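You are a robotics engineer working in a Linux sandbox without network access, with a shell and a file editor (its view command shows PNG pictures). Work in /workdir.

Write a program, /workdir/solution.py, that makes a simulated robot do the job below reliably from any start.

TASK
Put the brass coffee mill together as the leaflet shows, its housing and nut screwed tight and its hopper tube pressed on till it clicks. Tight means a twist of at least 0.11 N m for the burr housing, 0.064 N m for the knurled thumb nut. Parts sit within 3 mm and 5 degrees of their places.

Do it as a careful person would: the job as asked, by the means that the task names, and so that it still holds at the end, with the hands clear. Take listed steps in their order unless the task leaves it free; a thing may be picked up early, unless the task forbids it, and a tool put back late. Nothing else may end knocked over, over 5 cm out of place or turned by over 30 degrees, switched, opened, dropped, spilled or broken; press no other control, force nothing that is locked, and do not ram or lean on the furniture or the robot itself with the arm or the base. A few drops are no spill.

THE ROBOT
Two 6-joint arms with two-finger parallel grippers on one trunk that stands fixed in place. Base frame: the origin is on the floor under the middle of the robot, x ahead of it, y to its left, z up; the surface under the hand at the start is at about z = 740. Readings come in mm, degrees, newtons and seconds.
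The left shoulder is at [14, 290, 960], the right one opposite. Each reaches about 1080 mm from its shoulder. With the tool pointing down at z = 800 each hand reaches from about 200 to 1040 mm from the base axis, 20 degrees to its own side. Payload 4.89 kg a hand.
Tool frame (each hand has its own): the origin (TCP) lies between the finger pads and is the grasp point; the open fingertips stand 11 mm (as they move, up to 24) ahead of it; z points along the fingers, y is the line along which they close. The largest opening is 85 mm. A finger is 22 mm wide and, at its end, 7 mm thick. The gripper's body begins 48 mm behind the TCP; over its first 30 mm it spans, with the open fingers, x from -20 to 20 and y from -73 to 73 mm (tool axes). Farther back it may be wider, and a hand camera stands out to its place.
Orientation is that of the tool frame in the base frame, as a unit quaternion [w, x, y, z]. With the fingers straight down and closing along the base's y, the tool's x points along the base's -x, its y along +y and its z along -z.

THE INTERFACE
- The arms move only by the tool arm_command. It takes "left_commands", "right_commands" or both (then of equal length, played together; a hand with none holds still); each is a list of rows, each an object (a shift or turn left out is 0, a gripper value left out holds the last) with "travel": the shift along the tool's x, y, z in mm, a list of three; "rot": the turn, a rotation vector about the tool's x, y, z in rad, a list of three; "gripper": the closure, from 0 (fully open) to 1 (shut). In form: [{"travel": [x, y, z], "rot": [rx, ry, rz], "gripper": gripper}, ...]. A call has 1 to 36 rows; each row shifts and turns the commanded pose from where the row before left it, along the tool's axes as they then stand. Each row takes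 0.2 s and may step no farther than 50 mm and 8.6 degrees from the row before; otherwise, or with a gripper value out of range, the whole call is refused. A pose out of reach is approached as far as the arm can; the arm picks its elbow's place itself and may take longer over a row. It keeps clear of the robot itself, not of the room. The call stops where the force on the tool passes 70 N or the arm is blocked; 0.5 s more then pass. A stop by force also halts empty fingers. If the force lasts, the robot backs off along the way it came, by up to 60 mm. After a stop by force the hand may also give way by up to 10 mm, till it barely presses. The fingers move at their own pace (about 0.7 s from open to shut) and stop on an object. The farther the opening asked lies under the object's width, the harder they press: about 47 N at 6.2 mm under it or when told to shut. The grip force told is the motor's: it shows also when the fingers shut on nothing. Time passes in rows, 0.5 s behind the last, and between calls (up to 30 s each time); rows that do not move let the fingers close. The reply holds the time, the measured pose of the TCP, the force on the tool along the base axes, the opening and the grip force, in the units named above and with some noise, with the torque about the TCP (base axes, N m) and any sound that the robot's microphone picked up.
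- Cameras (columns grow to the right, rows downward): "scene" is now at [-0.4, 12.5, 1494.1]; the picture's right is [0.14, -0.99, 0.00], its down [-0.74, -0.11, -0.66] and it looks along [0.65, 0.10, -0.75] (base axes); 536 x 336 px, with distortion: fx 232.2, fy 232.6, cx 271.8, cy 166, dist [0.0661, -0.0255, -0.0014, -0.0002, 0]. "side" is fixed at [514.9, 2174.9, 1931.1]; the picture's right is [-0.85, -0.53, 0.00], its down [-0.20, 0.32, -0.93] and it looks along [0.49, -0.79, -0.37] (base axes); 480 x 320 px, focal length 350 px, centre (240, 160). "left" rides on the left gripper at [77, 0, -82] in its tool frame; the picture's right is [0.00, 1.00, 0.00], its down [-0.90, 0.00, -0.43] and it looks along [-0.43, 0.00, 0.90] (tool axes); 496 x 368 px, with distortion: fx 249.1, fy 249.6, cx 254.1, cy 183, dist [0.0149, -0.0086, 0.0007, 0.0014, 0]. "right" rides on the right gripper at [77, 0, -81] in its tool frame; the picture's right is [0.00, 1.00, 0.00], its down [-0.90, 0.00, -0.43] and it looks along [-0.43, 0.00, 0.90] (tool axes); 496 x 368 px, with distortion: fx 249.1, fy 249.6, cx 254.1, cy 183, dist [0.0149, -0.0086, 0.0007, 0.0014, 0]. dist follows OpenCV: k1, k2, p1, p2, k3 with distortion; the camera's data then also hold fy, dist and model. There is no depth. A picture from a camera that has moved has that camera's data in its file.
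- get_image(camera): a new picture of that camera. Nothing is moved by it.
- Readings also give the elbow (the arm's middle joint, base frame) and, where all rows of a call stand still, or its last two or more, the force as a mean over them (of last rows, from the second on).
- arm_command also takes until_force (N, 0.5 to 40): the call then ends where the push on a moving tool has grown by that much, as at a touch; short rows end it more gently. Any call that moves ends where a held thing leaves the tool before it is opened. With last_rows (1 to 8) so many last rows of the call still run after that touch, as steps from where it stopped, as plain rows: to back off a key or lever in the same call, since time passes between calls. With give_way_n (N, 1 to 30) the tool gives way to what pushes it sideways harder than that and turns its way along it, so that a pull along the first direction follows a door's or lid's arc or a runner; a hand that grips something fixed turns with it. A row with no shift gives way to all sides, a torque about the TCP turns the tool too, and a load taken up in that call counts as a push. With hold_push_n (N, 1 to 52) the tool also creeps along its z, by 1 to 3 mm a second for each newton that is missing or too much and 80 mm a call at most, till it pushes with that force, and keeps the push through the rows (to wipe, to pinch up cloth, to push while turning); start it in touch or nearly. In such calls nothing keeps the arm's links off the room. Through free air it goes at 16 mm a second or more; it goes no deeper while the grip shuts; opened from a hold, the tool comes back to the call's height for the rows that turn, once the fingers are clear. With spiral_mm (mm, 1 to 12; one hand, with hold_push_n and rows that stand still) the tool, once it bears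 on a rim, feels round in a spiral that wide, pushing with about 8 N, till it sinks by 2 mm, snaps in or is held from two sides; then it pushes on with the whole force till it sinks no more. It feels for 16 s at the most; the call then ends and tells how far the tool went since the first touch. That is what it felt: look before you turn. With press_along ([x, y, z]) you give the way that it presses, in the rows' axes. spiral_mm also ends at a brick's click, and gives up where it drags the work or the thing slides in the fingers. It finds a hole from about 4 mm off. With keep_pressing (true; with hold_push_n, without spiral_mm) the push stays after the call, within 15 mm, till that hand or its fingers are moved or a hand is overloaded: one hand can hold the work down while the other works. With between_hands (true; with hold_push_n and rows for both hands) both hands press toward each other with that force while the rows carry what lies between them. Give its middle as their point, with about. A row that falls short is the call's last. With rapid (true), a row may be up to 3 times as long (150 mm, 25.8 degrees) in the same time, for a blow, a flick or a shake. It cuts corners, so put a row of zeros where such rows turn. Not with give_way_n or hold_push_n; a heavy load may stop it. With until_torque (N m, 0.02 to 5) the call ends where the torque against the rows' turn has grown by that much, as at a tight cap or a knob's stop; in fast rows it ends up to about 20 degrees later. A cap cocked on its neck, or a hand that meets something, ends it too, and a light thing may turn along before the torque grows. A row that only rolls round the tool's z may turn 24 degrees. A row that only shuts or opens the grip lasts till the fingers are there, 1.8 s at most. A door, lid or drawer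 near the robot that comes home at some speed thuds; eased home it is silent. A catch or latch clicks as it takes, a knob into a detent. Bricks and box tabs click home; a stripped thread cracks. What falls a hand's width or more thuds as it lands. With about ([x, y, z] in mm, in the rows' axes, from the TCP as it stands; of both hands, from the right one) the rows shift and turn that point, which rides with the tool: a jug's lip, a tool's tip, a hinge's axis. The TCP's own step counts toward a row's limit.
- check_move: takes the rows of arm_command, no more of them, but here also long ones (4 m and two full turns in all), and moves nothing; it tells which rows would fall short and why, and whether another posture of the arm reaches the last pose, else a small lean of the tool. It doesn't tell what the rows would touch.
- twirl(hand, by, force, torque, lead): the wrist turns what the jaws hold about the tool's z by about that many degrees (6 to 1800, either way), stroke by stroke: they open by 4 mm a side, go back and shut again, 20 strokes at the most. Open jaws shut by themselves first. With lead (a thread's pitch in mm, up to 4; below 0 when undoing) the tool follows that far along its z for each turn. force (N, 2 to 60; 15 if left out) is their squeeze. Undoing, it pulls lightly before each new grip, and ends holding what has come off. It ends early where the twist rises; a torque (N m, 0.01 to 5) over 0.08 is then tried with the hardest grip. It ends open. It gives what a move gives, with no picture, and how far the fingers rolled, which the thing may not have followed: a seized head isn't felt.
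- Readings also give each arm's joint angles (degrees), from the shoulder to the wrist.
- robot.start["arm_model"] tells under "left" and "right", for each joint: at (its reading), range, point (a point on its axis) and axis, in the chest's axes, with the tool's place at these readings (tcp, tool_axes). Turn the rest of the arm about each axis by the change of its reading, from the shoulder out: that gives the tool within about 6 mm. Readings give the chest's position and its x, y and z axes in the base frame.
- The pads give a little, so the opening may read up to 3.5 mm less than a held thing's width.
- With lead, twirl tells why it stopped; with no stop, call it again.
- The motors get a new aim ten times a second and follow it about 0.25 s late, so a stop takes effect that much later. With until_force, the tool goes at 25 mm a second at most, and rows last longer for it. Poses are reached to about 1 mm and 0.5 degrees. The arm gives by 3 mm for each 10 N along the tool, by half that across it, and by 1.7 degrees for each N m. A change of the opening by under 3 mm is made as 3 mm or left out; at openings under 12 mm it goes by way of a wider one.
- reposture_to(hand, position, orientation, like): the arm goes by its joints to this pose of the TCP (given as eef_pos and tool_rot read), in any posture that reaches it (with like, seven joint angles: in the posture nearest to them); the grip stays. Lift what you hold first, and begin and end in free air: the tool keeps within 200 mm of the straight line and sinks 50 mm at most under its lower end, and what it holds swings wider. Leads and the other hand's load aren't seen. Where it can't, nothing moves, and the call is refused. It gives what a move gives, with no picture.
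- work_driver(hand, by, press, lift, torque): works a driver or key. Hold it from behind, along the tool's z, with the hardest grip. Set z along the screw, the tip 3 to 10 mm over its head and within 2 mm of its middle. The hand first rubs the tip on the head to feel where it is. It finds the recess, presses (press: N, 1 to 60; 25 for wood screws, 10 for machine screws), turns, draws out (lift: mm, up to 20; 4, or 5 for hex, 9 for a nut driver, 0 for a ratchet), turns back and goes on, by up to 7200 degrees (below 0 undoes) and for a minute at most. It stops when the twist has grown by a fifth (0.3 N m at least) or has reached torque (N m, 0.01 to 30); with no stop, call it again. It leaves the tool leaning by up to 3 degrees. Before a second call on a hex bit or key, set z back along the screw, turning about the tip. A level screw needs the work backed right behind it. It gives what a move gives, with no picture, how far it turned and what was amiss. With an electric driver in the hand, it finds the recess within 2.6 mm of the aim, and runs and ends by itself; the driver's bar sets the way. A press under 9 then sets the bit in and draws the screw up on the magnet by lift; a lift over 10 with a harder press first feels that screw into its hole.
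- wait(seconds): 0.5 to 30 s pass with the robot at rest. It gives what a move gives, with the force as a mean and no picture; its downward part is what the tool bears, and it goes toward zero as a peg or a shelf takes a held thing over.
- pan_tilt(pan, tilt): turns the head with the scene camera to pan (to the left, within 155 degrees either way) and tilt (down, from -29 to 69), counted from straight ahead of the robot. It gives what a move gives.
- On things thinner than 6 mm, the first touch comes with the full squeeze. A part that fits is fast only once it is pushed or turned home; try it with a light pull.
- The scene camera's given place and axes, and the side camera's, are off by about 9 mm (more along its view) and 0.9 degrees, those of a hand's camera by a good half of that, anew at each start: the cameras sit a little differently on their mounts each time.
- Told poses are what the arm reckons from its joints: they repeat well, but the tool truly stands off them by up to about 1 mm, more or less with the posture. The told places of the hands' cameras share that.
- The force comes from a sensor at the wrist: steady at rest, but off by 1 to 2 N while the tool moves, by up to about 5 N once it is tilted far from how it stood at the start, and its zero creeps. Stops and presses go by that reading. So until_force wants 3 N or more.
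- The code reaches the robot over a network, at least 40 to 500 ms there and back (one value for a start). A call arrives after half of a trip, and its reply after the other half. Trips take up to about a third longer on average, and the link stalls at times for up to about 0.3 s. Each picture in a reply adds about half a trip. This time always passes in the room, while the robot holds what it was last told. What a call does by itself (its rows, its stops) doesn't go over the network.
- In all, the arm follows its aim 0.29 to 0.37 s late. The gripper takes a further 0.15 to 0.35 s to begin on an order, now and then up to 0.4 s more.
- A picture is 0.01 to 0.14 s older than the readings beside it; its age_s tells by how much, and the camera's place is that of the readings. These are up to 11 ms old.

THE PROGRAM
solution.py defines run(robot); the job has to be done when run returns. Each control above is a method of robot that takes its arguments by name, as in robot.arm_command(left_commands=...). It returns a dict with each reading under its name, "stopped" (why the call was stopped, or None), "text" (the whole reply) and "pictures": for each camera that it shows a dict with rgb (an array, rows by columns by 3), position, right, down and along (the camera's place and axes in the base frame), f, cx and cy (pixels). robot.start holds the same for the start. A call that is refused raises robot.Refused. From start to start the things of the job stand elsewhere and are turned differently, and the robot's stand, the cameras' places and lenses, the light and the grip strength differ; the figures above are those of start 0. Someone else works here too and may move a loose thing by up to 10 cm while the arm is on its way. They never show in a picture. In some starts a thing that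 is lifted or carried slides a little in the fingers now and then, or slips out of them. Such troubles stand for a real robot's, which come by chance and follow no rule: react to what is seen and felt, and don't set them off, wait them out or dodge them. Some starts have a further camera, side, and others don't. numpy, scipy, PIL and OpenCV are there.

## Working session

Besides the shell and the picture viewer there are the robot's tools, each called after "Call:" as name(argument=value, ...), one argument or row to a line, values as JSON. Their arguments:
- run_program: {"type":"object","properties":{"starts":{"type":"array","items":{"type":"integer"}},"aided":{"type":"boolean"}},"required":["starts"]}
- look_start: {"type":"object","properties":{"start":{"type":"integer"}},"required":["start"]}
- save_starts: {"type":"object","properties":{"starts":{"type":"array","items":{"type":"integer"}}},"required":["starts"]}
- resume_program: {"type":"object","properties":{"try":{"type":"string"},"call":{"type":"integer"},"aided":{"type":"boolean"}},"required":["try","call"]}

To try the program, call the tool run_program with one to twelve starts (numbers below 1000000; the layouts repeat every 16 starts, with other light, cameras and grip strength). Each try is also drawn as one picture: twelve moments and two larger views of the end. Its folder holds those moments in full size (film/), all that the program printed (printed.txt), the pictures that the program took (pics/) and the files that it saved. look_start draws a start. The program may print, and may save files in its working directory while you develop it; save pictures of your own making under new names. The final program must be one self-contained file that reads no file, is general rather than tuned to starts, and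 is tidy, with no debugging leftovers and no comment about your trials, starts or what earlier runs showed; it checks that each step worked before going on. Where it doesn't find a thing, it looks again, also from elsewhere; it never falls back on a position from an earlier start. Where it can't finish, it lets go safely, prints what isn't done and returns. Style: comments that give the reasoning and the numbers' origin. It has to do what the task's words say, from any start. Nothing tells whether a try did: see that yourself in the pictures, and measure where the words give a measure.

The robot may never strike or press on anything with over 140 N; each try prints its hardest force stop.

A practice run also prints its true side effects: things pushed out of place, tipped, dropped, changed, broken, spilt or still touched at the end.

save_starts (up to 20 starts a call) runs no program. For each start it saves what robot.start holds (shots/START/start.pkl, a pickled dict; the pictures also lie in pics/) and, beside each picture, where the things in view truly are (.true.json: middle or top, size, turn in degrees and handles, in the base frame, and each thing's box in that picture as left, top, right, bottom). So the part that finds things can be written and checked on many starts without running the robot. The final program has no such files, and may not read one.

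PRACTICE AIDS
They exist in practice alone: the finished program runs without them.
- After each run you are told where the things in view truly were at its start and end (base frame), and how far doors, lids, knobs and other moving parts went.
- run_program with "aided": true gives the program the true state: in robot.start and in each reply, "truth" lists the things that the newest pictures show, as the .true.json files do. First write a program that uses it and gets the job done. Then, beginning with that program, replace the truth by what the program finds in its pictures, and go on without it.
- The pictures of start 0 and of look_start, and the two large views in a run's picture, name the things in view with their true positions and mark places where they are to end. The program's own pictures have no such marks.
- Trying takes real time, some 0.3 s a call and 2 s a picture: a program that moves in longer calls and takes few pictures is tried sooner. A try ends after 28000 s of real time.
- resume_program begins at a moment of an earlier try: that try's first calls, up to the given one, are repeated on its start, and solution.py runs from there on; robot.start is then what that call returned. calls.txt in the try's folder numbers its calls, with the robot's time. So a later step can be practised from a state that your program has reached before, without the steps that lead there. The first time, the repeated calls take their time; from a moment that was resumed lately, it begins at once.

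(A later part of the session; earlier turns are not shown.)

```bash
cd /workdir; python3 -c "
import json,glob,pickle
for i in range(9,16):
    T={}
    for f in glob.glob(f'shots/{i}/pics/*.true.json'):
        for t in json.load(open(f))['things']: T[t['name']]=t
    d=pickle.load(open(f'shots/{i}/start.pkl','rb'))
    print(i,d['left_eef_pos'],d['right_eef_pos'],d['chest position'],d.get('head pan, tilt'),list(d['pictures']))
    for n in sorted(T):
        t=T[n];print('   ',n,t['centre'],t['yaw'],t['tilt'],t['foot_top_z'])
for i in range(16):
    d=pickle.load(open(f'shots/{i}/start.pkl','rb'))
    print(i,d['left_tool_rot'],[(c,d['pictures'][c]['rgb'].shape[:2],d['pictures'][c]['f'],(d['pictures'][c]['position']-d[c+'_eef_pos']).round(1).tolist(),d['pictures'][c]['along'].round(2).tolist()) for c in ('left','right')])
"
```

```text
9 [513.4, 478.0, 1043.4] [474.2, 20.7, 1085.3] [-0.1, 0.1, 959.9] None ['scene', 'right', 'left', 'side']
    burr housing [679.0, 542.0, 756.0] -73.0 0 [740.0, 773.0]
    burr spindle [729.0, 134.0, 813.0] -100.0 0 [745.0, 881.0]
    domed lid [516.0, 318.0, 750.0] -148.0 0 [740.0, 761.0]
    hopper tube [671.0, 406.0, 765.0] 81.0 90 [740.0, 791.0]
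    knurled thumb nut [553.0, 155.0, 746.0] 94.0 0 [740.0, 753.0]
    mill crank [775.0, 243.0, 756.0] 17.0 0 [740.0, 772.0]
    mill cup [643.0, 276.0, 762.0] 131.0 0 [740.0, 785.0]
    ring burr [634.0, 140.0, 752.0] -176.0 0 [740.0, 764.0]
    spindle block [729.0, 135.0, 749.0] -100.0 0 [740.0, 759.0]
10 [648.0, 404.0, 1072.0] [549.9, -109.0, 1090.6] [0.2, 0.1, 959.9] [9.6, 48.9] ['scene', 'right', 'left', 'side']
    burr housing [899.0, 139.0, 756.0] 129.0 0 [740.0, 773.0]
    burr spindle [664.0, -49.0, 813.0] -74.0 0 [745.0, 881.0]
    domed lid [868.0, 236.0, 750.0] 139.0 0 [740.0, 761.0]
    hopper tube [668.0, 249.0, 765.0] -70.0 90 [740.0, 791.0]
    knurled thumb nut [630.0, 96.0, 746.0] 2.0 0 [740.0, 753.0]
    mill crank [563.0, -153.0, 756.0] -53.0 0 [740.0, 772.0]
    mill cup [704.0, 115.0, 762.0] -47.0 0 [740.0, 785.0]
    ring burr [798.0, 106.0, 752.0] 114.0 0 [740.0, 764.0]
    spindle block [664.0, -49.0, 749.0] -74.0 0 [740.0, 759.0]
11 [659.5, 443.3, 1004.9] [580.9, -122.3, 1088.7] [0.1, -0.2, 959.9] [1.8, 43.9] ['scene', 'right', 'left', 'side']
    burr housing [832.0, 169.0, 756.0] 73.0 0 [740.0, 773.0]
    burr spindle [855.0, -143.0, 813.0] -61.0 0 [745.0, 881.0]
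    domed lid [886.0, 54.0, 750.0] -118.0 0 [740.0, 761.0]
    hopper tube [683.0, -20.0, 765.0] 114.0 90 [740.0, 791.0]
    knurled thumb nut [788.0, 30.0, 746.0] -150.0 0 [740.0, 753.0]
    mill crank [639.0, -152.0, 756.0] -52.0 0 [740.0, 772.0]
    mill cup [722.0, 293.0, 762.0] -77.0 0 [740.0, 785.0]
    ring burr [790.0, -52.0, 752.0] 23.0 0 [740.0, 764.0]
    spindle block [855.0, -143.0, 749.0] -61.0 0 [740.0, 759.0]
12 [593.9, 245.2, 1072.6] [642.2, -179.0, 1051.8] [0.0, 0.1, 960.1] [-0.4, 47.0] ['scene', 'right', 'left', 'side']
    burr housing [710.0, 296.0, 756.0] 62.0 0 [740.0, 773.0]
    burr spindle [756.0, -66.0, 813.0] -123.0 0 [745.0, 881.0]
    domed lid [612.0, -44.0, 750.0] 53.0 0 [740.0, 761.0]
    hopper tube [783.0, 127.0, 765.0] 17.0 90 [740.0, 791.0]
    knurled thumb nut [736.0, -366.0, 746.0] 14.0 0 [740.0, 753.0]
    mill crank [831.0, -205.0, 756.0] -165.0 0 [740.0, 772.0]
    mill cup [674.0, 195.0, 762.0] -1.0 0 [740.0, 785.0]
    ring burr [563.0, -187.0, 752.0] -134.0 0 [740.0, 764.0]
    spindle block [756.0, -66.0, 749.0] -123.0 0 [740.0, 759.0]
13 [530.6, 181.2, 1091.7] [640.6, -256.9, 1057.7] [-0.1, 0.0, 960.0] [-10.0, 45.6] ['scene', 'right', 'left', 'side']
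    burr housing [761.0, -34.0, 756.0] -42.0 0 [740.0, 773.0]
    burr spindle [810.0, -191.0, 813.0] -73.0 0 [745.0, 881.0]
    domed lid [572.0, 148.0, 750.0] 108.0 0 [740.0, 761.0]
    hopper tube [611.0, 34.0, 765.0] -131.0 90 [740.0, 791.0]
    knurled thumb nut [838.0, -267.0, 746.0] 172.0 0 [740.0, 753.0]
    mill crank [538.0, -406.0, 756.0] -103.0 0 [740.0, 772.0]
    mill cup [797.0, 163.0, 762.0] 80.0 0 [740.0, 785.0]
    ring burr [599.0, -56.0, 752.0] -105.0 0 [740.0, 764.0]
    spindle block [810.0, -191.0, 749.0] -73.0 0 [740.0, 759.0]
14 [624.9, 264.6, 1056.3] [541.5, -250.8, 1074.1] [-0.0, 0.1, 960.0] [0.7, 41.9] ['scene', 'right', 'left', 'side']
    burr housing [705.0, 304.0, 756.0] -78.0 0 [740.0, 773.0]
    burr spindle [925.0, 21.0, 813.0] -50.0 0 [745.0, 881.0]
    domed lid [872.0, 388.0, 750.0] 94.0 0 [740.0, 761.0]
    hopper tube [913.0, 185.0, 765.0] -66.0 90 [740.0, 791.0]
    knurled thumb nut [964.0, 113.0, 746.0] -166.0 0 [740.0, 753.0]
    mill crank [921.0, -212.0, 756.0] 65.0 0 [740.0, 772.0]
    mill cup [780.0, 32.0, 762.0] 124.0 0 [740.0, 785.0]
    ring burr [693.0, -92.0, 752.0] -104.0 0 [740.0, 764.0]
15 [640.8, 437.4, 1069.9] [560.1, -31.1, 1078.6] [0.1, 0.2, 960.1] [12.9, 45.3] ['scene', 'right', 'left', 'side']
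    burr housing [848.0, 334.0, 756.0] -27.0 0 [740.0, 773.0]
    burr spindle [830.0, 30.0, 813.0] -103.0 0 [745.0, 881.0]
    domed lid [775.0, 509.0, 750.0] 157.0 0 [740.0, 761.0]
    hopper tube [689.0, 371.0, 765.0] 23.0 90 [740.0, 791.0]
    knurled thumb nut [950.0, -169.0, 746.0] 40.0 0 [740.0, 753.0]
    mill crank [600.0, 219.0, 756.0] 56.0 0 [740.0, 772.0]
    mill cup [802.0, 173.0, 762.0] -159.0 0 [740.0, 785.0]
    ring burr [650.0, 14.0, 752.0] -130.0 0 [740.0, 764.0]
    spindle block [830.0, 30.0, 749.0] -103.0 0 [740.0, 759.0]
0 [0.0, 0.001, 1.0, 0.0] [('left', (368, 496), 249.1, [-77.9, -1.0, 83.1], [0.43, 0.0, -0.9]), ('right', (368, 496), 249.1, [-76.7, -1.1, 79.9], [0.43, 0.0, -0.9])]
1 [0.0, -0.001, 1.0, 0.0] [('left', (368, 496), 249.1, [-78.5, -0.7, 83.2], [0.43, 0.0, -0.9]), ('right', (368, 496), 249.1, [-76.6, -1.2, 80.0], [0.43, 0.0, -0.9])]
2 [0.0, -0.001, 1.0, 0.0] [('left', (368, 496), 249.1, [-78.3, -0.8, 83.5], [0.43, 0.0, -0.9]), ('right', (368, 496), 249.1, [-77.0, -1.3, 79.7], [0.43, 0.0, -0.9])]
3 [0.0, 0.004, 1.0, 0.0] [('left', (368, 496), 249.1, [-78.3, 0.0, 82.9], [0.43, -0.0, -0.9]), ('right', (368, 496), 249.1, [-76.7, -1.4, 80.0], [0.43, 0.0, -0.9])]
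4 [0.0, 0.001, 1.0, 0.0] [('left', (368, 496), 249.1, [-78.5, -0.5, 83.0], [0.43, 0.0, -0.9]), ('right', (368, 496), 249.1, [-76.5, -1.0, 80.2], [0.43, 0.0, -0.9])]
5 [0.0, 0.002, 1.0, -0.001] [('left', (368, 496), 249.1, [-78.5, -0.3, 83.3], [0.43, -0.0, -0.9]), ('right', (368, 496), 249.1, [-76.6, -1.1, 80.0], [0.43, -0.0, -0.9])]
6 [0.0, 0.0, 1.0, 0.0] [('left', (368, 496), 249.1, [-78.3, -0.9, 83.1], [0.43, 0.0, -0.9]), ('right', (368, 496), 249.1, [-76.9, -1.2, 79.7], [0.43, 0.0, -0.9])]
7 [0.0, 0.001, 1.0, 0.0] [('left', (368, 496), 249.1, [-78.3, -0.7, 83.2], [0.43, -0.0, -0.9]), ('right', (368, 496), 249.1, [-76.8, -1.0, 80.0], [0.43, -0.0, -0.9])]
8 [0.001, 0.0, 1.0, 0.0] [('left', (368, 496), 249.1, [-78.3, -0.9, 83.2], [0.43, -0.0, -0.9]), ('right', (368, 496), 249.1, [-77.0, -1.5, 79.9], [0.43, 0.0, -0.9])]
9 [0.0, 0.0, 1.0, 0.0] [('left', (368, 496), 249.1, [-78.3, -0.8, 83.6], [0.43, -0.0, -0.9]), ('right', (368, 496), 249.1, [-77.1, -1.3, 80.1], [0.43, -0.0, -0.9])]
10 [0.0, 0.0, 1.0, 0.0] [('left', (368, 496), 249.1, [-78.3, -0.8, 83.5], [0.43, 0.0, -0.9]), ('right', (368, 496), 249.1, [-76.8, -1.1, 80.0], [0.43, -0.0, -0.9])]
11 [0.0, 0.001, 1.0, 0.0] [('left', (368, 496), 249.1, [-78.4, -0.6, 83.2], [0.43, -0.0, -0.9]), ('right', (368, 496), 249.1, [-76.9, -1.3, 80.1], [0.43, -0.0, -0.9])]
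12 [0.0, 0.0, 1.0, 0.0] [('left', (368, 496), 249.1, [-78.2, -0.4, 83.1], [0.43, 0.0, -0.9]), ('right', (368, 496), 249.1, [-76.5, -1.2, 80.1], [0.43, -0.0, -0.9])]
13 [0.0, 0.0, 1.0, 0.0] [('left', (368, 496), 249.1, [-78.3, -0.7, 83.2], [0.43, 0.0, -0.9]), ('right', (368, 496), 249.1, [-76.9, -1.3, 80.0], [0.43, 0.0, -0.9])]
14 [0.0, 0.0, 1.0, 0.0] [('left', (368, 496), 249.1, [-78.3, -0.8, 83.1], [0.43, 0.0, -0.9]), ('right', (368, 496), 249.1, [-76.8, -1.3, 80.1], [0.43, 0.0, -0.9])]
15 [-0.001, -0.002, 1.0, 0.0] [('left', (368, 496), 249.1, [-77.8, -0.9, 83.5], [0.43, 0.0, -0.9]), ('right', (368, 496), 249.1, [-77.1, -1.3, 79.9], [0.43, -0.0, -0.9])]
```

```bash
mkdir -p /workdir/dev; cd /workdir; cat > dev/lib0.py <<'EOF'
import numpy as np, cv2, pickle, time
from scipy.spatial.transform import Rotation as Rot

DOWN = np.array([[-1.,0,0],[0,1,0],[0,0,-1]])
def Rz(d): return Rot.from_euler('z', d, degrees=True).as_matrix()
def Ry(d): return Rot.from_euler('y', d, degrees=True).as_matrix()
def Rx(d): return Rot.from_euler('x', d, degrees=True).as_matrix()
def q2R(q): return Rot.from_quat([q[1],q[2],q[3],q[0]]).as_matrix()
def R2q(R):
    q = Rot.from_matrix(R).as_quat(); return [float(q[3]),float(q[0]),float(q[1]),float(q[2])]
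def ori(yaw=0, pitch=0):
    """fingers down, then tipped forward by pitch, then turned by yaw"""
    return Rz(yaw) @ Ry(-pitch) @ DOWN

class Bot:
    def __init__(s, robot):
        s.r = robot; s.last = robot.start; s.n = 0; s.truth = {}
        s.note(robot.start)
    def note(s, r):
        if 'left_eef_pos' in r: s.last = r
        for t in r.get('truth', []) or []:
            s.truth[t['name']] = t
        return r
    def pos(s, h): return np.array(s.last[h+'_eef_pos'], float)
    def R(s, h): return q2R(s.last[h+'_tool_rot'])
    def rows(s, h, p, R=None, step=45., astep=8., nmin=1, p0=None, R0=None):
        p0 = s.pos(h) if p0 is None else p0; R0 = s.R(h) if R0 is None else R0
        R = R0 if R is None else R
        rv = Rot.from_matrix(R0.T @ R).as_rotvec(); d = np.asarray(p, float) - p0
        n = int(max(nmin, np.ceil(np.linalg.norm(d)/step), np.ceil(np.degrees(np.linalg.norm(rv))/astep)))
        out = []
        for i in range(n):
            Ri = R0 @ Rot.from_rotvec(rv*i/n).as_matrix()
            out.append({'travel': (Ri.T @ d / n).tolist(), 'rot': (rv/n).tolist()})
        return out
    def cmd(s, h, rows, **kw):
        for i in range(0, len(rows), 36):
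            r = s.note(s.r.arm_command(**{h+'_commands': rows[i:i+36]}, **kw))
            if r['stopped']: print('  stopped:', r['stopped']); break
        return r
    def go(s, h, p, R=None, g=None, step=45., astep=8., nmin=1, **kw):
        rows = s.rows(h, p, R, step, astep, nmin)
        if g is not None: rows[0]['gripper'] = g
        return s.cmd(h, rows, **kw)
    def grip(s, h, g): return s.cmd(h, [{'gripper': g}])
    def snap(s, cam, name=None):
        r = s.r.get_image(camera=cam); s.note(r)
        p = r['pictures'][cam]
        if name:
            cv2.imwrite(name+'.png', p['rgb'][..., ::-1])
            pickle.dump({'pic': dict(p), 'cam': cam, 'read': {k: v for k, v in s.last.items() if k != 'pictures'}, 'truth': dict(s.truth)}, open(name+'.pkl', 'wb'))
        return p
    def show(s, h, tag=''):
        r = s.last
        print(tag, 't', r['t'], h, r[h+'_eef_pos'], 'F', r[h+'_wrist_force'], 'T', r[h+'_torque'], 'w', r[h+'_grip_width'], 'gf', r[h+'_gripper_force'], 'stop', r['stopped'], {k: v for k, v in r.items() if 'sound' in k or 'hear' in k} or '')
EOF
cat > dev/e1.py <<'EOF'
def run(robot):
    b = Bot(robot)
    print([k for k in robot.start]); print(dir(robot))
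    t = time.time()
    r = b.go('left', [700, 160, 1000], ori(0, 35))
    print(time.time()-t, [k for k in r]); print(r['text']); print(list(r['pictures']))
    t = time.time()
    r = robot.get_image(camera='left'); print(time.time()-t, [k for k in r]); print(r['text'])
    b.snap('left', 'leaf_all')
    b.go('right', [600, -350, 1050], ori(0,0))
    i = 0
    for (x, y, z) in [(905,310,935),(905,210,935),(905,110,935),(905,20,935), (865,20,860),(865,110,860),(865,210,860),(865,310,860)]:
        b.go('left', [x, y, z], ori(0, 35)); b.show('left')
        b.snap('left', f'leaf_{i}'); i += 1
EOF
cat dev/lib0.py dev/e1.py > solution.py
```

```text
(no output)
```

Call:
run_program(
  starts=[5],
  aided=true,
)

```text
start 5: the program ran to its end; ended at 23 s after 20 calls; force stops 0; side effects: none; picture: runs/002_start5/film.png
truly, at the start (base frame, mm): mill cup middle [625.0, -144.0, 762.0], turned -110.0 degrees; burr spindle middle [669.0, 46.0, 813.0], turned -59.0 degrees; ring burr middle [816.0, 193.0, 752.0], turned -101.0 degrees; domed lid middle [589.0, 231.0, 750.0], turned -165.0 degrees; mill crank middle [800.0, 261.0, 756.0], turned -23.0 degrees; burr housing middle [727.0, 165.0, 756.0], turned 114.0 degrees; hopper tube middle [764.0, 345.0, 765.0], turned -15.0 degrees; knurled thumb nut middle [533.0, 43.0, 746.0], turned 12.0 degrees; spindle block middle [668.0, 46.0, 749.0], turned -59.0 degrees; leaflet middle [1003.0, 160.0, 873.0], turned -87.0 degrees
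truly, at the end (base frame, mm): mill cup middle [625.0, -144.0, 762.0], turned -110.0 degrees; burr spindle middle [669.0, 46.0, 813.0], turned -59.0 degrees; ring burr middle [816.0, 193.0, 752.0], turned -101.0 degrees; domed lid middle [589.0, 231.0, 750.0], turned -165.0 degrees; mill crank middle [800.0, 261.0, 756.0], turned -23.0 degrees; burr housing middle [727.0, 165.0, 756.0], turned 114.0 degrees; hopper tube middle [764.0, 345.0, 765.0], turned -15.0 degrees; knurled thumb nut middle [533.0, 43.0, 746.0], turned 12.0 degrees; leaflet middle [1003.0, 160.0, 873.0], turned -87.0 degrees; spindle block middle [668.0, 46.0, 749.0], turned -59.0 degrees; espresso cup middle [1080.0, 674.0, 769.0], turned -88.0 degrees
o__', '__format__', '__ge__', '__getattr__', '__getattribute__', '__getstate__', '__gt__', '__hash__', '__init__', '__init_subclass__', '__le__', '__lt__', '__module__', '__ne__', '__new__', '__reduce__', '__reduce_ex__', '__repr__', '__setattr__', '__sizeof__', '__static_attributes__', '__str__', '__subclasshook__', '__weakref__', '_answer', '_n', 'start']
0.9458744525909424 ['stopped', 'text', 't', 'left_eef_pos', 'left_tool_rot', 'left_wrist_force', 'left_torque', 'left_grip_width', 'left_gripper_force', 'left_joint angles', 'left_elbow', 'right_eef_pos', 'right_tool_rot', 'right_wrist_force', 'right_torque', 'right_grip_width', 'right_gripper_force', 'right_joint angles', 'right_elbow', "left joints allow a turn about the tool's z of", 'chest position', 'chest axes', 'head pan, tilt', 'truth', 'pictures']
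t: 1.9
left_eef_pos: [699.4, 159.4, 1000.1]
left_tool_rot: [0.3, 0.0, 0.954, 0.002]
left_wrist_force: [-2.1, -0.4, -0.5]
left_torque: [0.02, -0.28, 0.0]
left_grip_width: 85.2
left_gripper_force: 0.2
left_joint angles: [13.8, 19.3, 0.0, 104.6, 158.0, 98.0, 11.3]
left_elbow: [194.9, 380.0, 1360.9]
right_eef_pos: [569.0, -191.6, 986.9]
right_tool_rot: [0.001, 0.0, 1.0, 0.0]
right_wrist_force: [-0.2, 0.1, 0.1]
right_torque: [-0.01, -0.03, 0.0]
right_grip_width: 85.2
right_gripper_force: 0.1
right_joint angles: [10.3, 10.7, 0.0, 101.6, 112.3, 90.0, 10.3]
right_elbow: [136.0, -399.0, 1378.0]
left joints allow a turn about the tool's z of: [180.0, -160.0]
chest position: [0.1, 0.1, 959.8]
chest axes: [[1.0, 0.0, 0.0], [0.0, 1.0, 0.0], [0.0, 0.0, 1.0]]
head pan, tilt: [7.3, 47.8]
[]
0.5721368789672852 ['stopped', 'text', 'taken', 'truth', 'pictures']
taken
 t 7.0 left [906.3, 310.8, 934.7] F [-1.6, -0.8, -0.7] T [0.08, -0.26, 0.04] w 85.2 gf 0.0 stop None 
 t 9.2 left [904.2, 209.0, 935.1] F [-1.4, -0.2, -0.2] T [0.01, -0.16, -0.02] w 85.2 gf 0.0 stop None 
 t 11.5 left [906.0, 110.1, 935.2] F [-1.3, -0.8, -0.6] T [0.06, -0.2, 0.03] w 85.2 gf 0.0 stop None 
 t 13.7 left [904.3, 20.1, 935.1] F [-1.2, 0.1, -0.1] T [-0.01, -0.13, -0.02] w 85.2 gf 0.1 stop None 
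 t 15.7 left [865.2, 20.4, 860.8] F [-1.2, -0.4, -0.4] T [0.04, -0.18, 0.0] w 85.2 gf 0.0 stop None 
 t 17.6 left [865.5, 110.6, 859.8] F [-2.0, -0.6, 0.2] T [0.07, -0.24, 0.02] w 85.2 gf 0.0 stop None 
 t 19.9 left [865.5, 209.6, 860.0] F [-1.8, -0.5, -0.4] T [0.05, -0.26, 0.02] w 85.2 gf 0.1 stop None 
 t 22.2 left [864.7, 310.1, 859.7] F [-1.3, -0.3, 0.1] T [0.03, -0.18, 0.02] w 85.2 gf 0.1 stop None
```

```bash
cd /workdir; ls -R runs/002_start5 | head -80; cat runs/002_start5/calls.txt | head -20
```

```text
runs/002_start5:
calls.txt
film
film.png
leaf_0.pkl
leaf_0.png
leaf_1.pkl
leaf_1.png
leaf_2.pkl
leaf_2.png
leaf_3.pkl
leaf_3.png
leaf_4.pkl
leaf_4.png
leaf_5.pkl
leaf_5.png
leaf_6.pkl
leaf_6.png
leaf_7.pkl
leaf_7.png
leaf_all.pkl
leaf_all.png
pics
printed.txt
solution.py

runs/002_start5/film:
00_0s.png
01_0s.png
02_7s.png
03_7s.png
04_7s.png
05_14s.png
06_14s.png
07_20s.png
08_20s.png
09_20s.png
10_23s.png
11_23s.png

runs/002_start5/pics:
000_left.json
000_left.png
000_right.json
000_right.png
000_scene.json
000_scene.png
000_side.json
000_side.png
002_left.json
002_left.png
003_left.json
003_left.png
007_left.json
007_left.png
009_left.json
009_left.png
011_left.json
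011_left.png
014_left.json
014_left.png
016_left.json
016_left.png
018_left.json
018_left.png
021_left.json
021_left.png
023_left.json
023_left.png
1 1.9 s arm_command
2 2.3 s get_image
3 2.9 s get_image
4 4.8 s arm_command
5 7.0 s arm_command
6 7.4 s get_image
7 9.2 s arm_command
8 9.6 s get_image
9 11.5 s arm_command
10 11.9 s get_image
11 13.7 s arm_command
12 14.1 s get_image
13 15.7 s arm_command
14 16.0 s get_image
15 17.6 s arm_command
16 18.1 s get_image
17 19.9 s arm_command
18 20.4 s get_image
19 22.2 s arm_command
20 22.6 s get_image
```

```bash
cd /workdir; cat > dev/mont.py <<'EOF'
import sys, cv2, numpy as np
out, cols, sc = sys.argv[1], int(sys.argv[2]), float(sys.argv[3])
ims = []
for f in sys.argv[4:]:
    rot = f.startswith('r:')
    if rot: f = f[2:]
    im = cv2.imread(f)
    if im is None: print('missing', f); continue
    if rot: im = im[::-1, ::-1].copy()
    im = cv2.resize(im, None, fx=sc, fy=sc, interpolation=cv2.INTER_CUBIC)
    cv2.putText(im, f.split('/')[-1][:-4], (4, 16), 0, .55, (0, 255, 255), 1, cv2.LINE_AA)
    ims.append(im)
H = max(i.shape[0] for i in ims); W = max(i.shape[1] for i in ims)
rows = -(-len(ims)//cols)
M = np.zeros((rows*H, cols*W, 3), np.uint8)
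for k, im in enumerate(ims): M[k//cols*H:k//cols*H+im.shape[0], k%cols*W:k%cols*W+im.shape[1]] = im
cv2.imwrite(out, M)
EOF
R=runs/002_start5; python3 dev/mont.py pics/m.png 2 1.7 r:$R/leaf_0.png r:$R/leaf_1.png r:$R/leaf_2.png r:$R/leaf_3.png;  python3 dev/mont.py pics/m2.png 2 1.7 r:$R/leaf_7.png r:$R/leaf_6.png r:$R/leaf_5.png r:$R/leaf_4.png
```

```text
(no output)
```

View /workdir/pics/m.png

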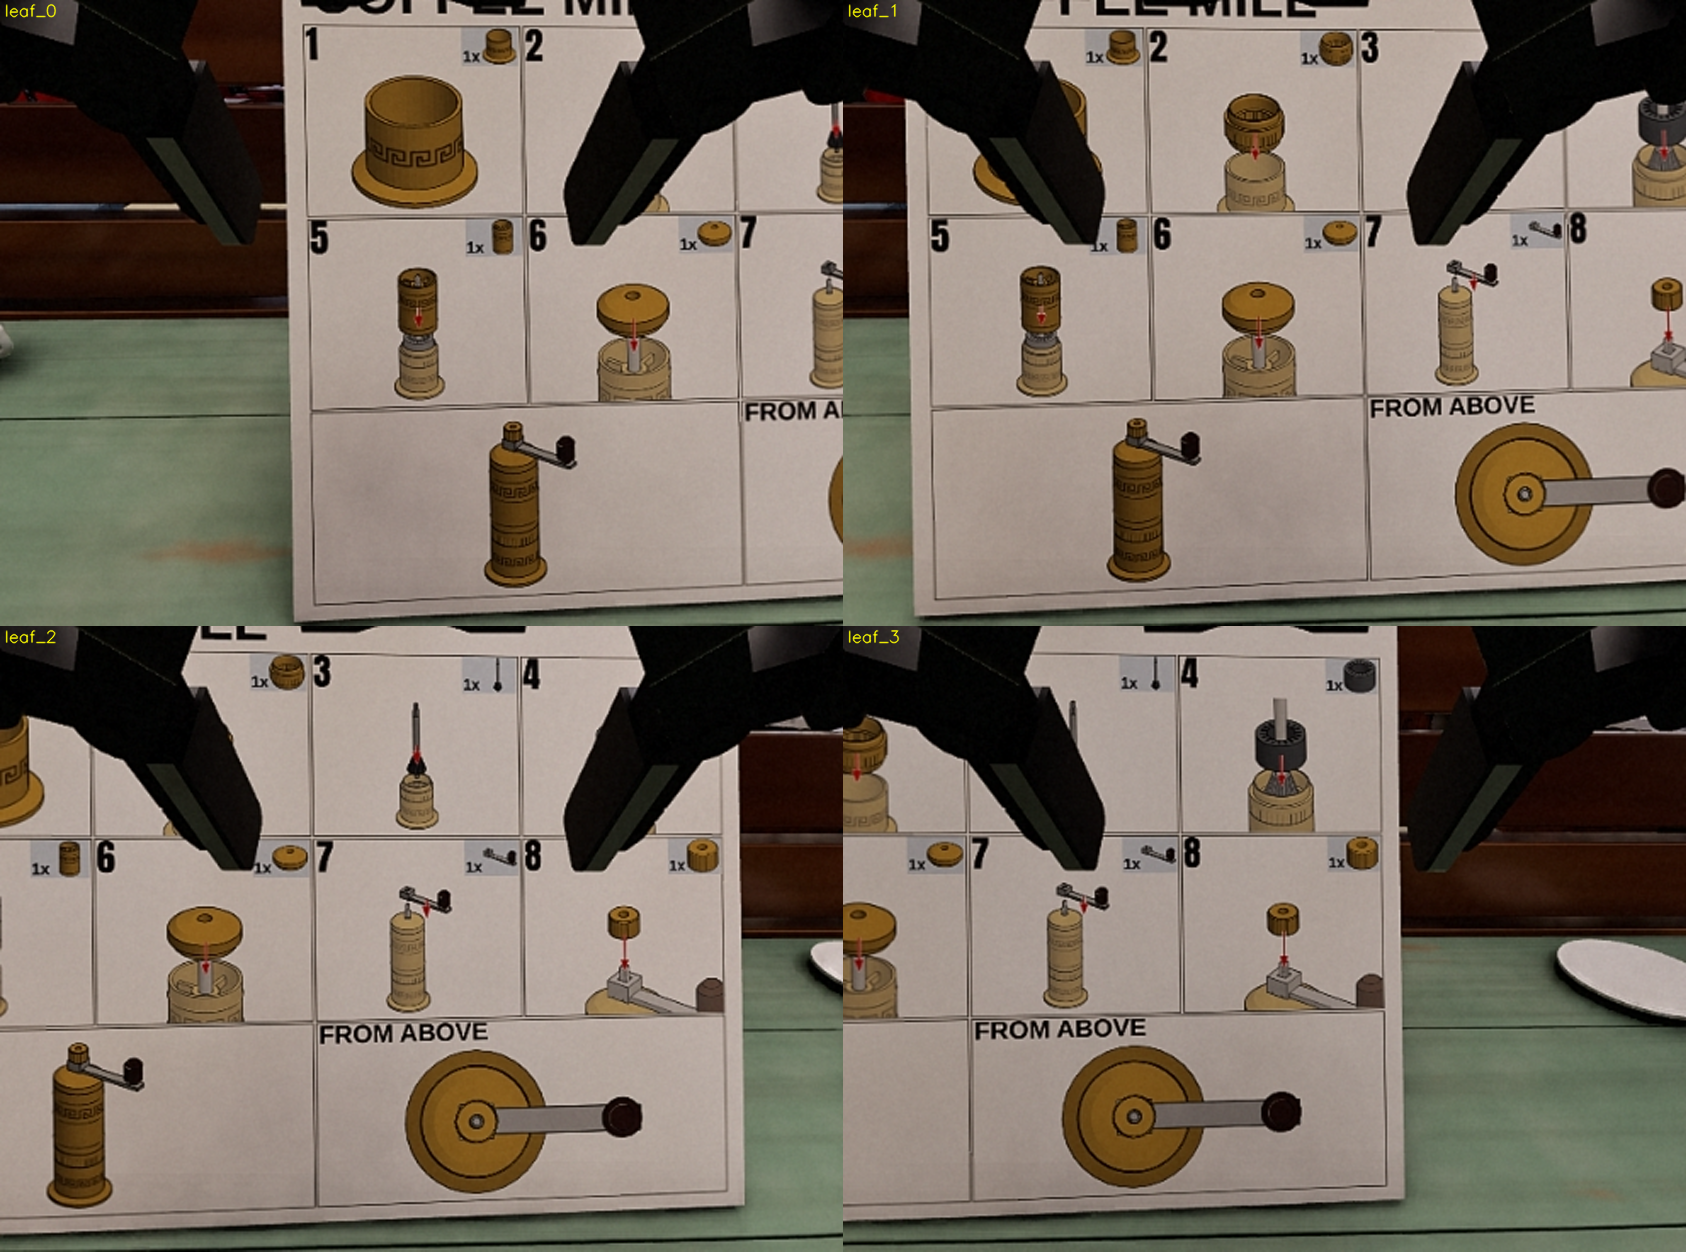

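View /workdir/pics/m2.png

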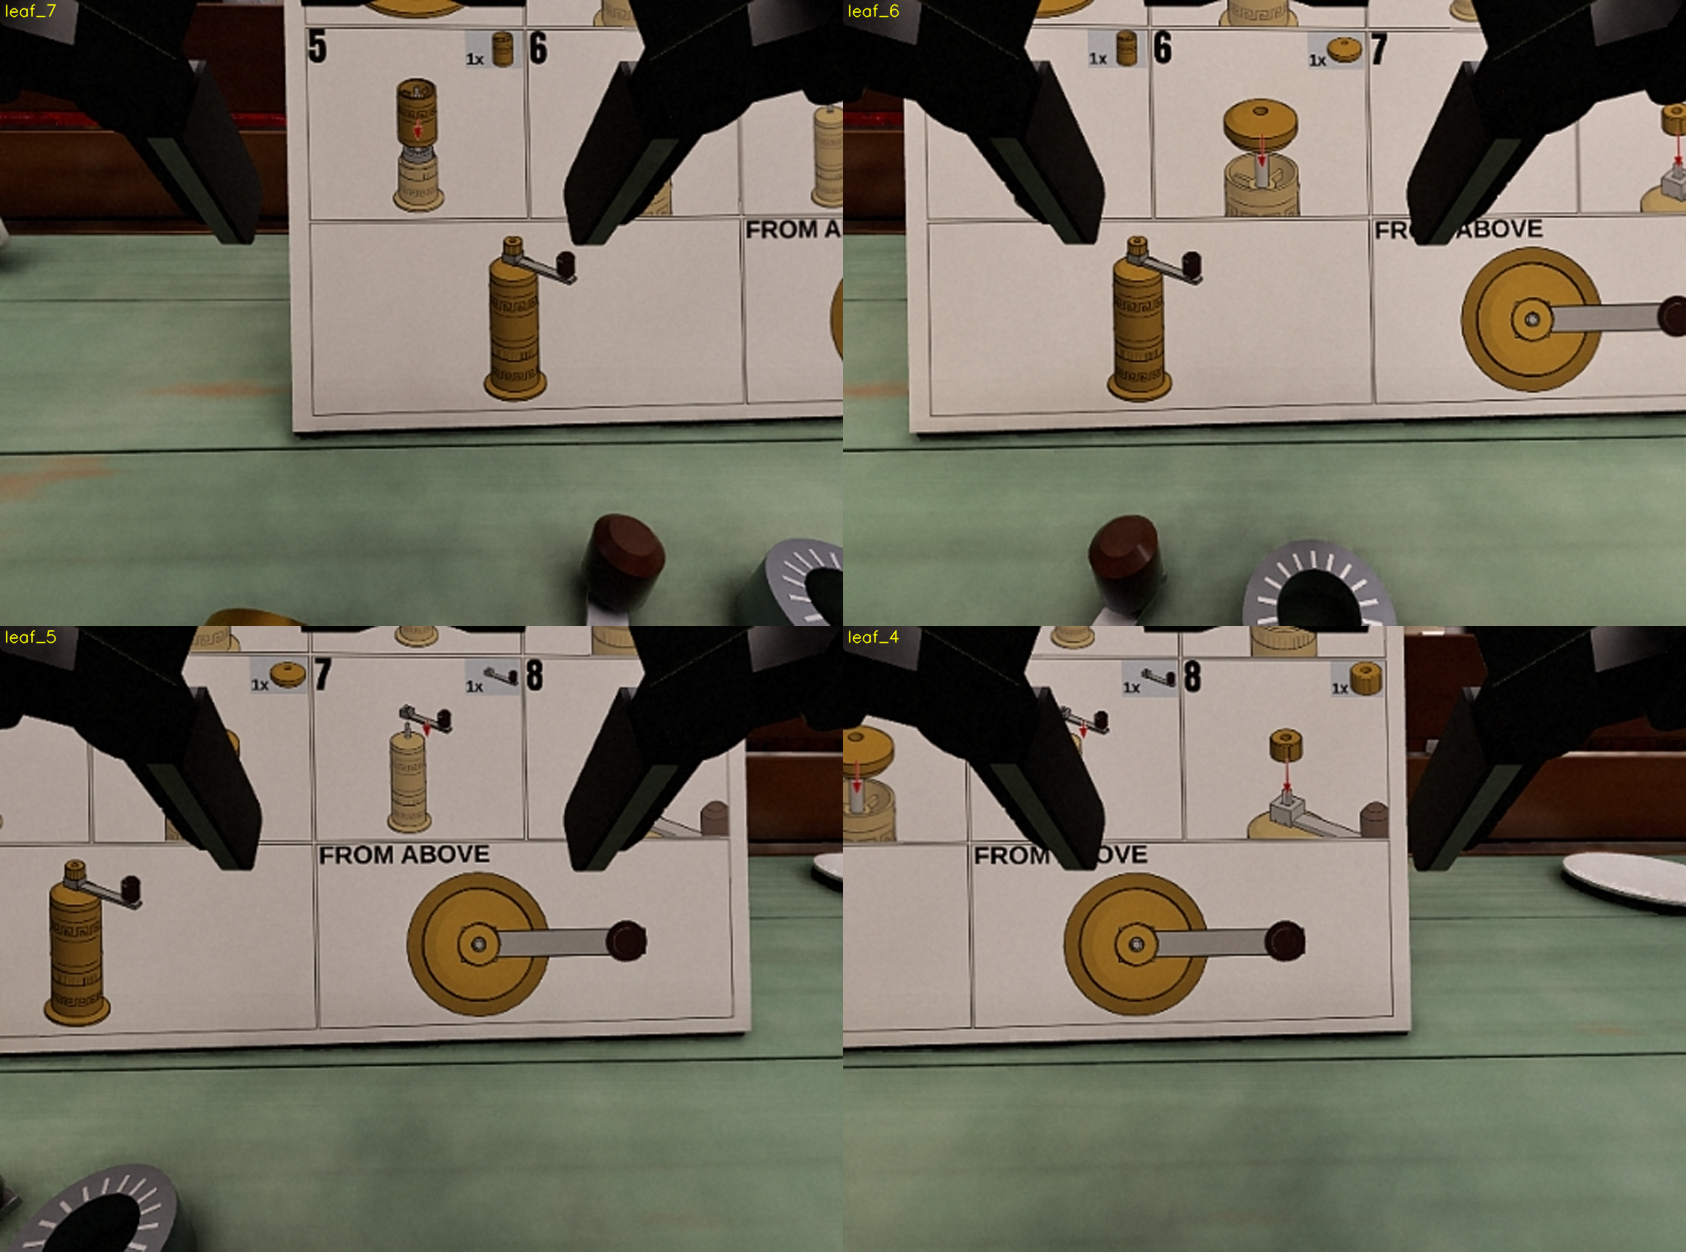

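```bash
cd /workdir; cat > dev/e2.py <<'EOF'
CAM = np.array([77., 0, -82])
def view(b, h, target, yaw, pitch, dist, off=0.):
    R = ori(yaw, pitch)
    a = np.radians(25.4 - off)
    along = R @ np.array([-np.sin(a), 0, np.cos(a)])
    c = np.array(target) - along*dist
    return c - R @ CAM, R
def run(robot):
    b = Bot(robot)
    T = {k: np.array(v['centre']) for k, v in b.truth.items()}
    b.go('right', [500, -450, 1050], ori(0,0))
    for name in ['burr housing', 'ring burr', 'domed lid', 'knurled thumb nut', 'mill crank', 'mill cup', 'burr spindle', 'hopper tube']:
        t = T[name].copy(); h = 'left'
        s = name.split()[-1]
        if s == 'spindle':
            vs = [((t[0], t[1], 875), 0, -20, 115, 15), ((t[0], t[1], 870), 0, 40, 110, 20), ((t[0], t[1], 800), 0, 25, 170, 10)]
        elif s == 'tube':
            y = b.truth[name]['yaw']; print(b.truth[name])
            vs = [(t, 0, -20, 160, 10), (t, y, 20, 150, 20), (t, y-180 if y > 0 else y+180, 20, 150, 20)]
        else:
            vs = [(t, 0, -15, 125, 15), (t, 0, 25, 125, 25)]
        for i, v in enumerate(vs):
            p, R = view(b, h, *v)
            cur = b.pos(h); b.go(h, [cur[0], cur[1], 960]); b.go(h, [p[0], p[1], 960], R); b.go(h, p, R); b.show(h, f'{s}{i} {p.round()}')
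            b.snap(h, f'{s}{i}')
EOF
cat dev/lib0.py dev/e2.py > solution.py
```

```text
(no output)
```

Call:
run_program(
  starts=[12],
  aided=true,
)

```text
start 12: the program ran to its end; ended at 90 s after 73 calls; force stops 0; side effects: none; picture: runs/003_start12/film.png
truly, at the start (base frame, mm): mill cup middle [674.0, 195.0, 762.0], turned -1.0 degrees; burr spindle middle [756.0, -66.0, 813.0], turned -123.0 degrees; ring burr middle [563.0, -187.0, 752.0], turned -134.0 degrees; domed lid middle [612.0, -44.0, 750.0], turned 53.0 degrees; mill crank middle [831.0, -205.0, 756.0], turned -165.0 degrees; burr housing middle [710.0, 296.0, 756.0], turned 62.0 degrees; hopper tube middle [783.0, 127.0, 765.0], turned 17.0 degrees; knurled thumb nut middle [736.0, -366.0, 746.0], turned 14.0 degrees; spindle block middle [756.0, -66.0, 749.0], turned -123.0 degrees
truly, at the end (base frame, mm): mill cup middle [674.0, 195.0, 762.0], turned -1.0 degrees; burr spindle middle [756.0, -66.0, 813.0], turned -123.0 degrees; ring burr middle [563.0, -187.0, 752.0], turned -134.0 degrees; domed lid middle [612.0, -44.0, 750.0], turned 53.0 degrees; mill crank middle [831.0, -205.0, 756.0], turned -165.0 degrees; burr housing middle [710.0, 296.0, 756.0], turned 62.0 degrees; hopper tube middle [783.0, 127.0, 765.0], turned 17.0 degrees; knurled thumb nut middle [736.0, -366.0, 746.0], turned 14.0 degrees; spindle block middle [756.0, -66.0, 749.0], turned -123.0 degrees; leaflet middle [1051.0, -42.0, 873.0], turned -94.0 degrees
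housing0 [773. 296. 781.] t 6.7 left [773.9, 295.1, 781.0] F [-0.2, 0.1, 0.3] T [-0.04, -0.03, 0.0] w 85.2 gf 0.1 stop None 
housing1 [761. 296. 827.] t 11.8 left [761.6, 295.5, 827.5] F [1.0, -0.7, -0.1] T [0.06, 0.14, 0.06] w 85.2 gf 0.1 stop None 
burr0 [ 626. -187.  777.] t 18.2 left [625.4, -187.3, 777.4] F [0.0, 0.3, 0.4] T [-0.04, 0.01, -0.01] w 85.2 gf 0.0 stop None 
burr1 [ 614. -187.  823.] t 24.0 left [613.7, -186.8, 822.8] F [1.7, -0.2, -0.2] T [0.02, 0.2, 0.03] w 85.2 gf 0.0 stop None 
lid0 [675. -44. 775.] t 29.4 left [675.7, -43.8, 775.0] F [0.4, 0.2, 0.4] T [-0.03, 0.03, 0.01] w 85.2 gf 0.1 stop None 
lid1 [663. -44. 821.] t 34.6 left [662.5, -43.4, 820.4] F [1.6, -0.5, -0.3] T [0.06, 0.19, 0.05] w 85.2 gf 0.1 stop None 
nut0 [ 799. -366.  771.] t 39.3 left [727.6, -200.2, 957.5] F [0.8, 0.0, 0.1] T [-0.01, 0.12, 0.0] w 85.2 gf 0.1 stop None 
nut1 [ 787. -366.  817.] t 42.4 left [729.8, -207.8, 952.6] F [0.7, 0.0, 0.4] T [-0.01, 0.1, 0.0] w 85.2 gf 0.0 stop None 
crank0 [ 894. -205.  781.] t 45.6 left [730.3, -206.3, 957.0] F [0.6, 0.3, 0.1] T [-0.08, 0.08, 0.0] w 85.2 gf 0.0 stop None 
crank1 [ 882. -205.  827.] t 48.8 left [772.5, -203.6, 925.1] F [0.6, -0.2, 0.1] T [0.02, 0.09, 0.01] w 85.2 gf 0.0 stop None 
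cup0 [737. 195. 787.] t 54.3 left [737.3, 194.8, 787.5] F [-0.5, -0.1, 0.5] T [-0.01, -0.06, 0.0] w 85.2 gf 0.0 stop None 
cup1 [725. 195. 833.] t 59.2 left [724.4, 194.7, 833.2] F [1.3, -0.3, 0.2] T [0.04, 0.19, 0.03] w 85.2 gf 0.0 stop None 
spindle0 [819. -66. 885.] t 63.9 left [796.7, -6.6, 957.6] F [0.2, 0.2, 0.2] T [-0.05, 0.03, 0.0] w 85.2 gf 0.0 stop None 
spindle1 [789. -66. 934.] t 68.1 left [789.5, -66.0, 934.5] F [1.8, -0.8, -0.7] T [0.08, 0.12, 0.12] w 85.2 gf 0.1 stop None 
spindle2 [750. -66. 888.] t 71.7 left [749.7, -66.8, 887.9] F [1.3, -0.4, 0.6] T [0.03, 0.21, 0.03] w 85.2 gf 0.1 stop None 
{'name': 'hopper tube', 'centre': [783.0, 127.0, 765.0], 'size': [51.0, 51.0, 75.0], 'yaw': 17.0, 'tilt': 90, 'foot_top_z': [740.0, 791.0]}
tube0 [840. 127. 821.] t 76.6 left [839.2, 127.1, 819.7] F [-0.4, 0.6, -0.1] T [-0.08, -0.06, 0.02] w 85.2 gf 0.1 stop None 
tube1 [817. 138. 850.] t 81.1 left [817.4, 136.7, 850.6] F [1.6, -0.6, 0.1] T [0.06, 0.24, 0.06] w 85.2 gf 0.0 stop None 
tube2 [749. 116. 850.] t 89.4 left [748.2, 116.5, 850.7] F [-0.6, 0.3, 0.3] T [-0.02, -0.09, 0.02] w 85.2 gf 0.0 stop None
```

```bash
cd /workdir; cat > dev/crop.py <<'EOF'
# crop.py out cols scale x0 y0 x1 y1 files...   (pictures are turned upright)
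import sys, cv2, numpy as np
out, cols, sc = sys.argv[1], int(sys.argv[2]), float(sys.argv[3]); x0, y0, x1, y1 = map(int, sys.argv[4:8])
ims = []
for f in sys.argv[8:]:
    im = cv2.imread(f)
    if im is None: print('missing', f); continue
    im = im[y0:y1, x0:x1][::-1, ::-1].copy()
    im = (255*(im/255.)**0.8).astype(np.uint8)
    im = cv2.resize(im, None, fx=sc, fy=sc, interpolation=cv2.INTER_CUBIC)
    cv2.putText(im, f.split('/')[-1][:-4], (4, 16), 0, .55, (0, 255, 255), 1, cv2.LINE_AA)
    ims.append(im)
H = max(i.shape[0] for i in ims); W = max(i.shape[1] for i in ims)
rows = -(-len(ims)//cols)
M = np.zeros((rows*H, cols*W, 3), np.uint8)
for k, im in enumerate(ims): M[k//cols*H:k//cols*H+im.shape[0], k%cols*W:k%cols*W+im.shape[1]] = im
cv2.imwrite(out, M)
EOF
R=runs/003_start12; python3 dev/crop.py pics/m.png 4 2 154 0 354 220 $R/{housing0,housing1,burr0,burr1,lid0,lid1,cup0,cup1,tube0,tube1,tube2,spindle1}.png;python3 dev/crop.py pics/m2.png 2 2.5 154 0 354 280 $R/{spindle0,spindle2}.png
```

```text
(no output)
```

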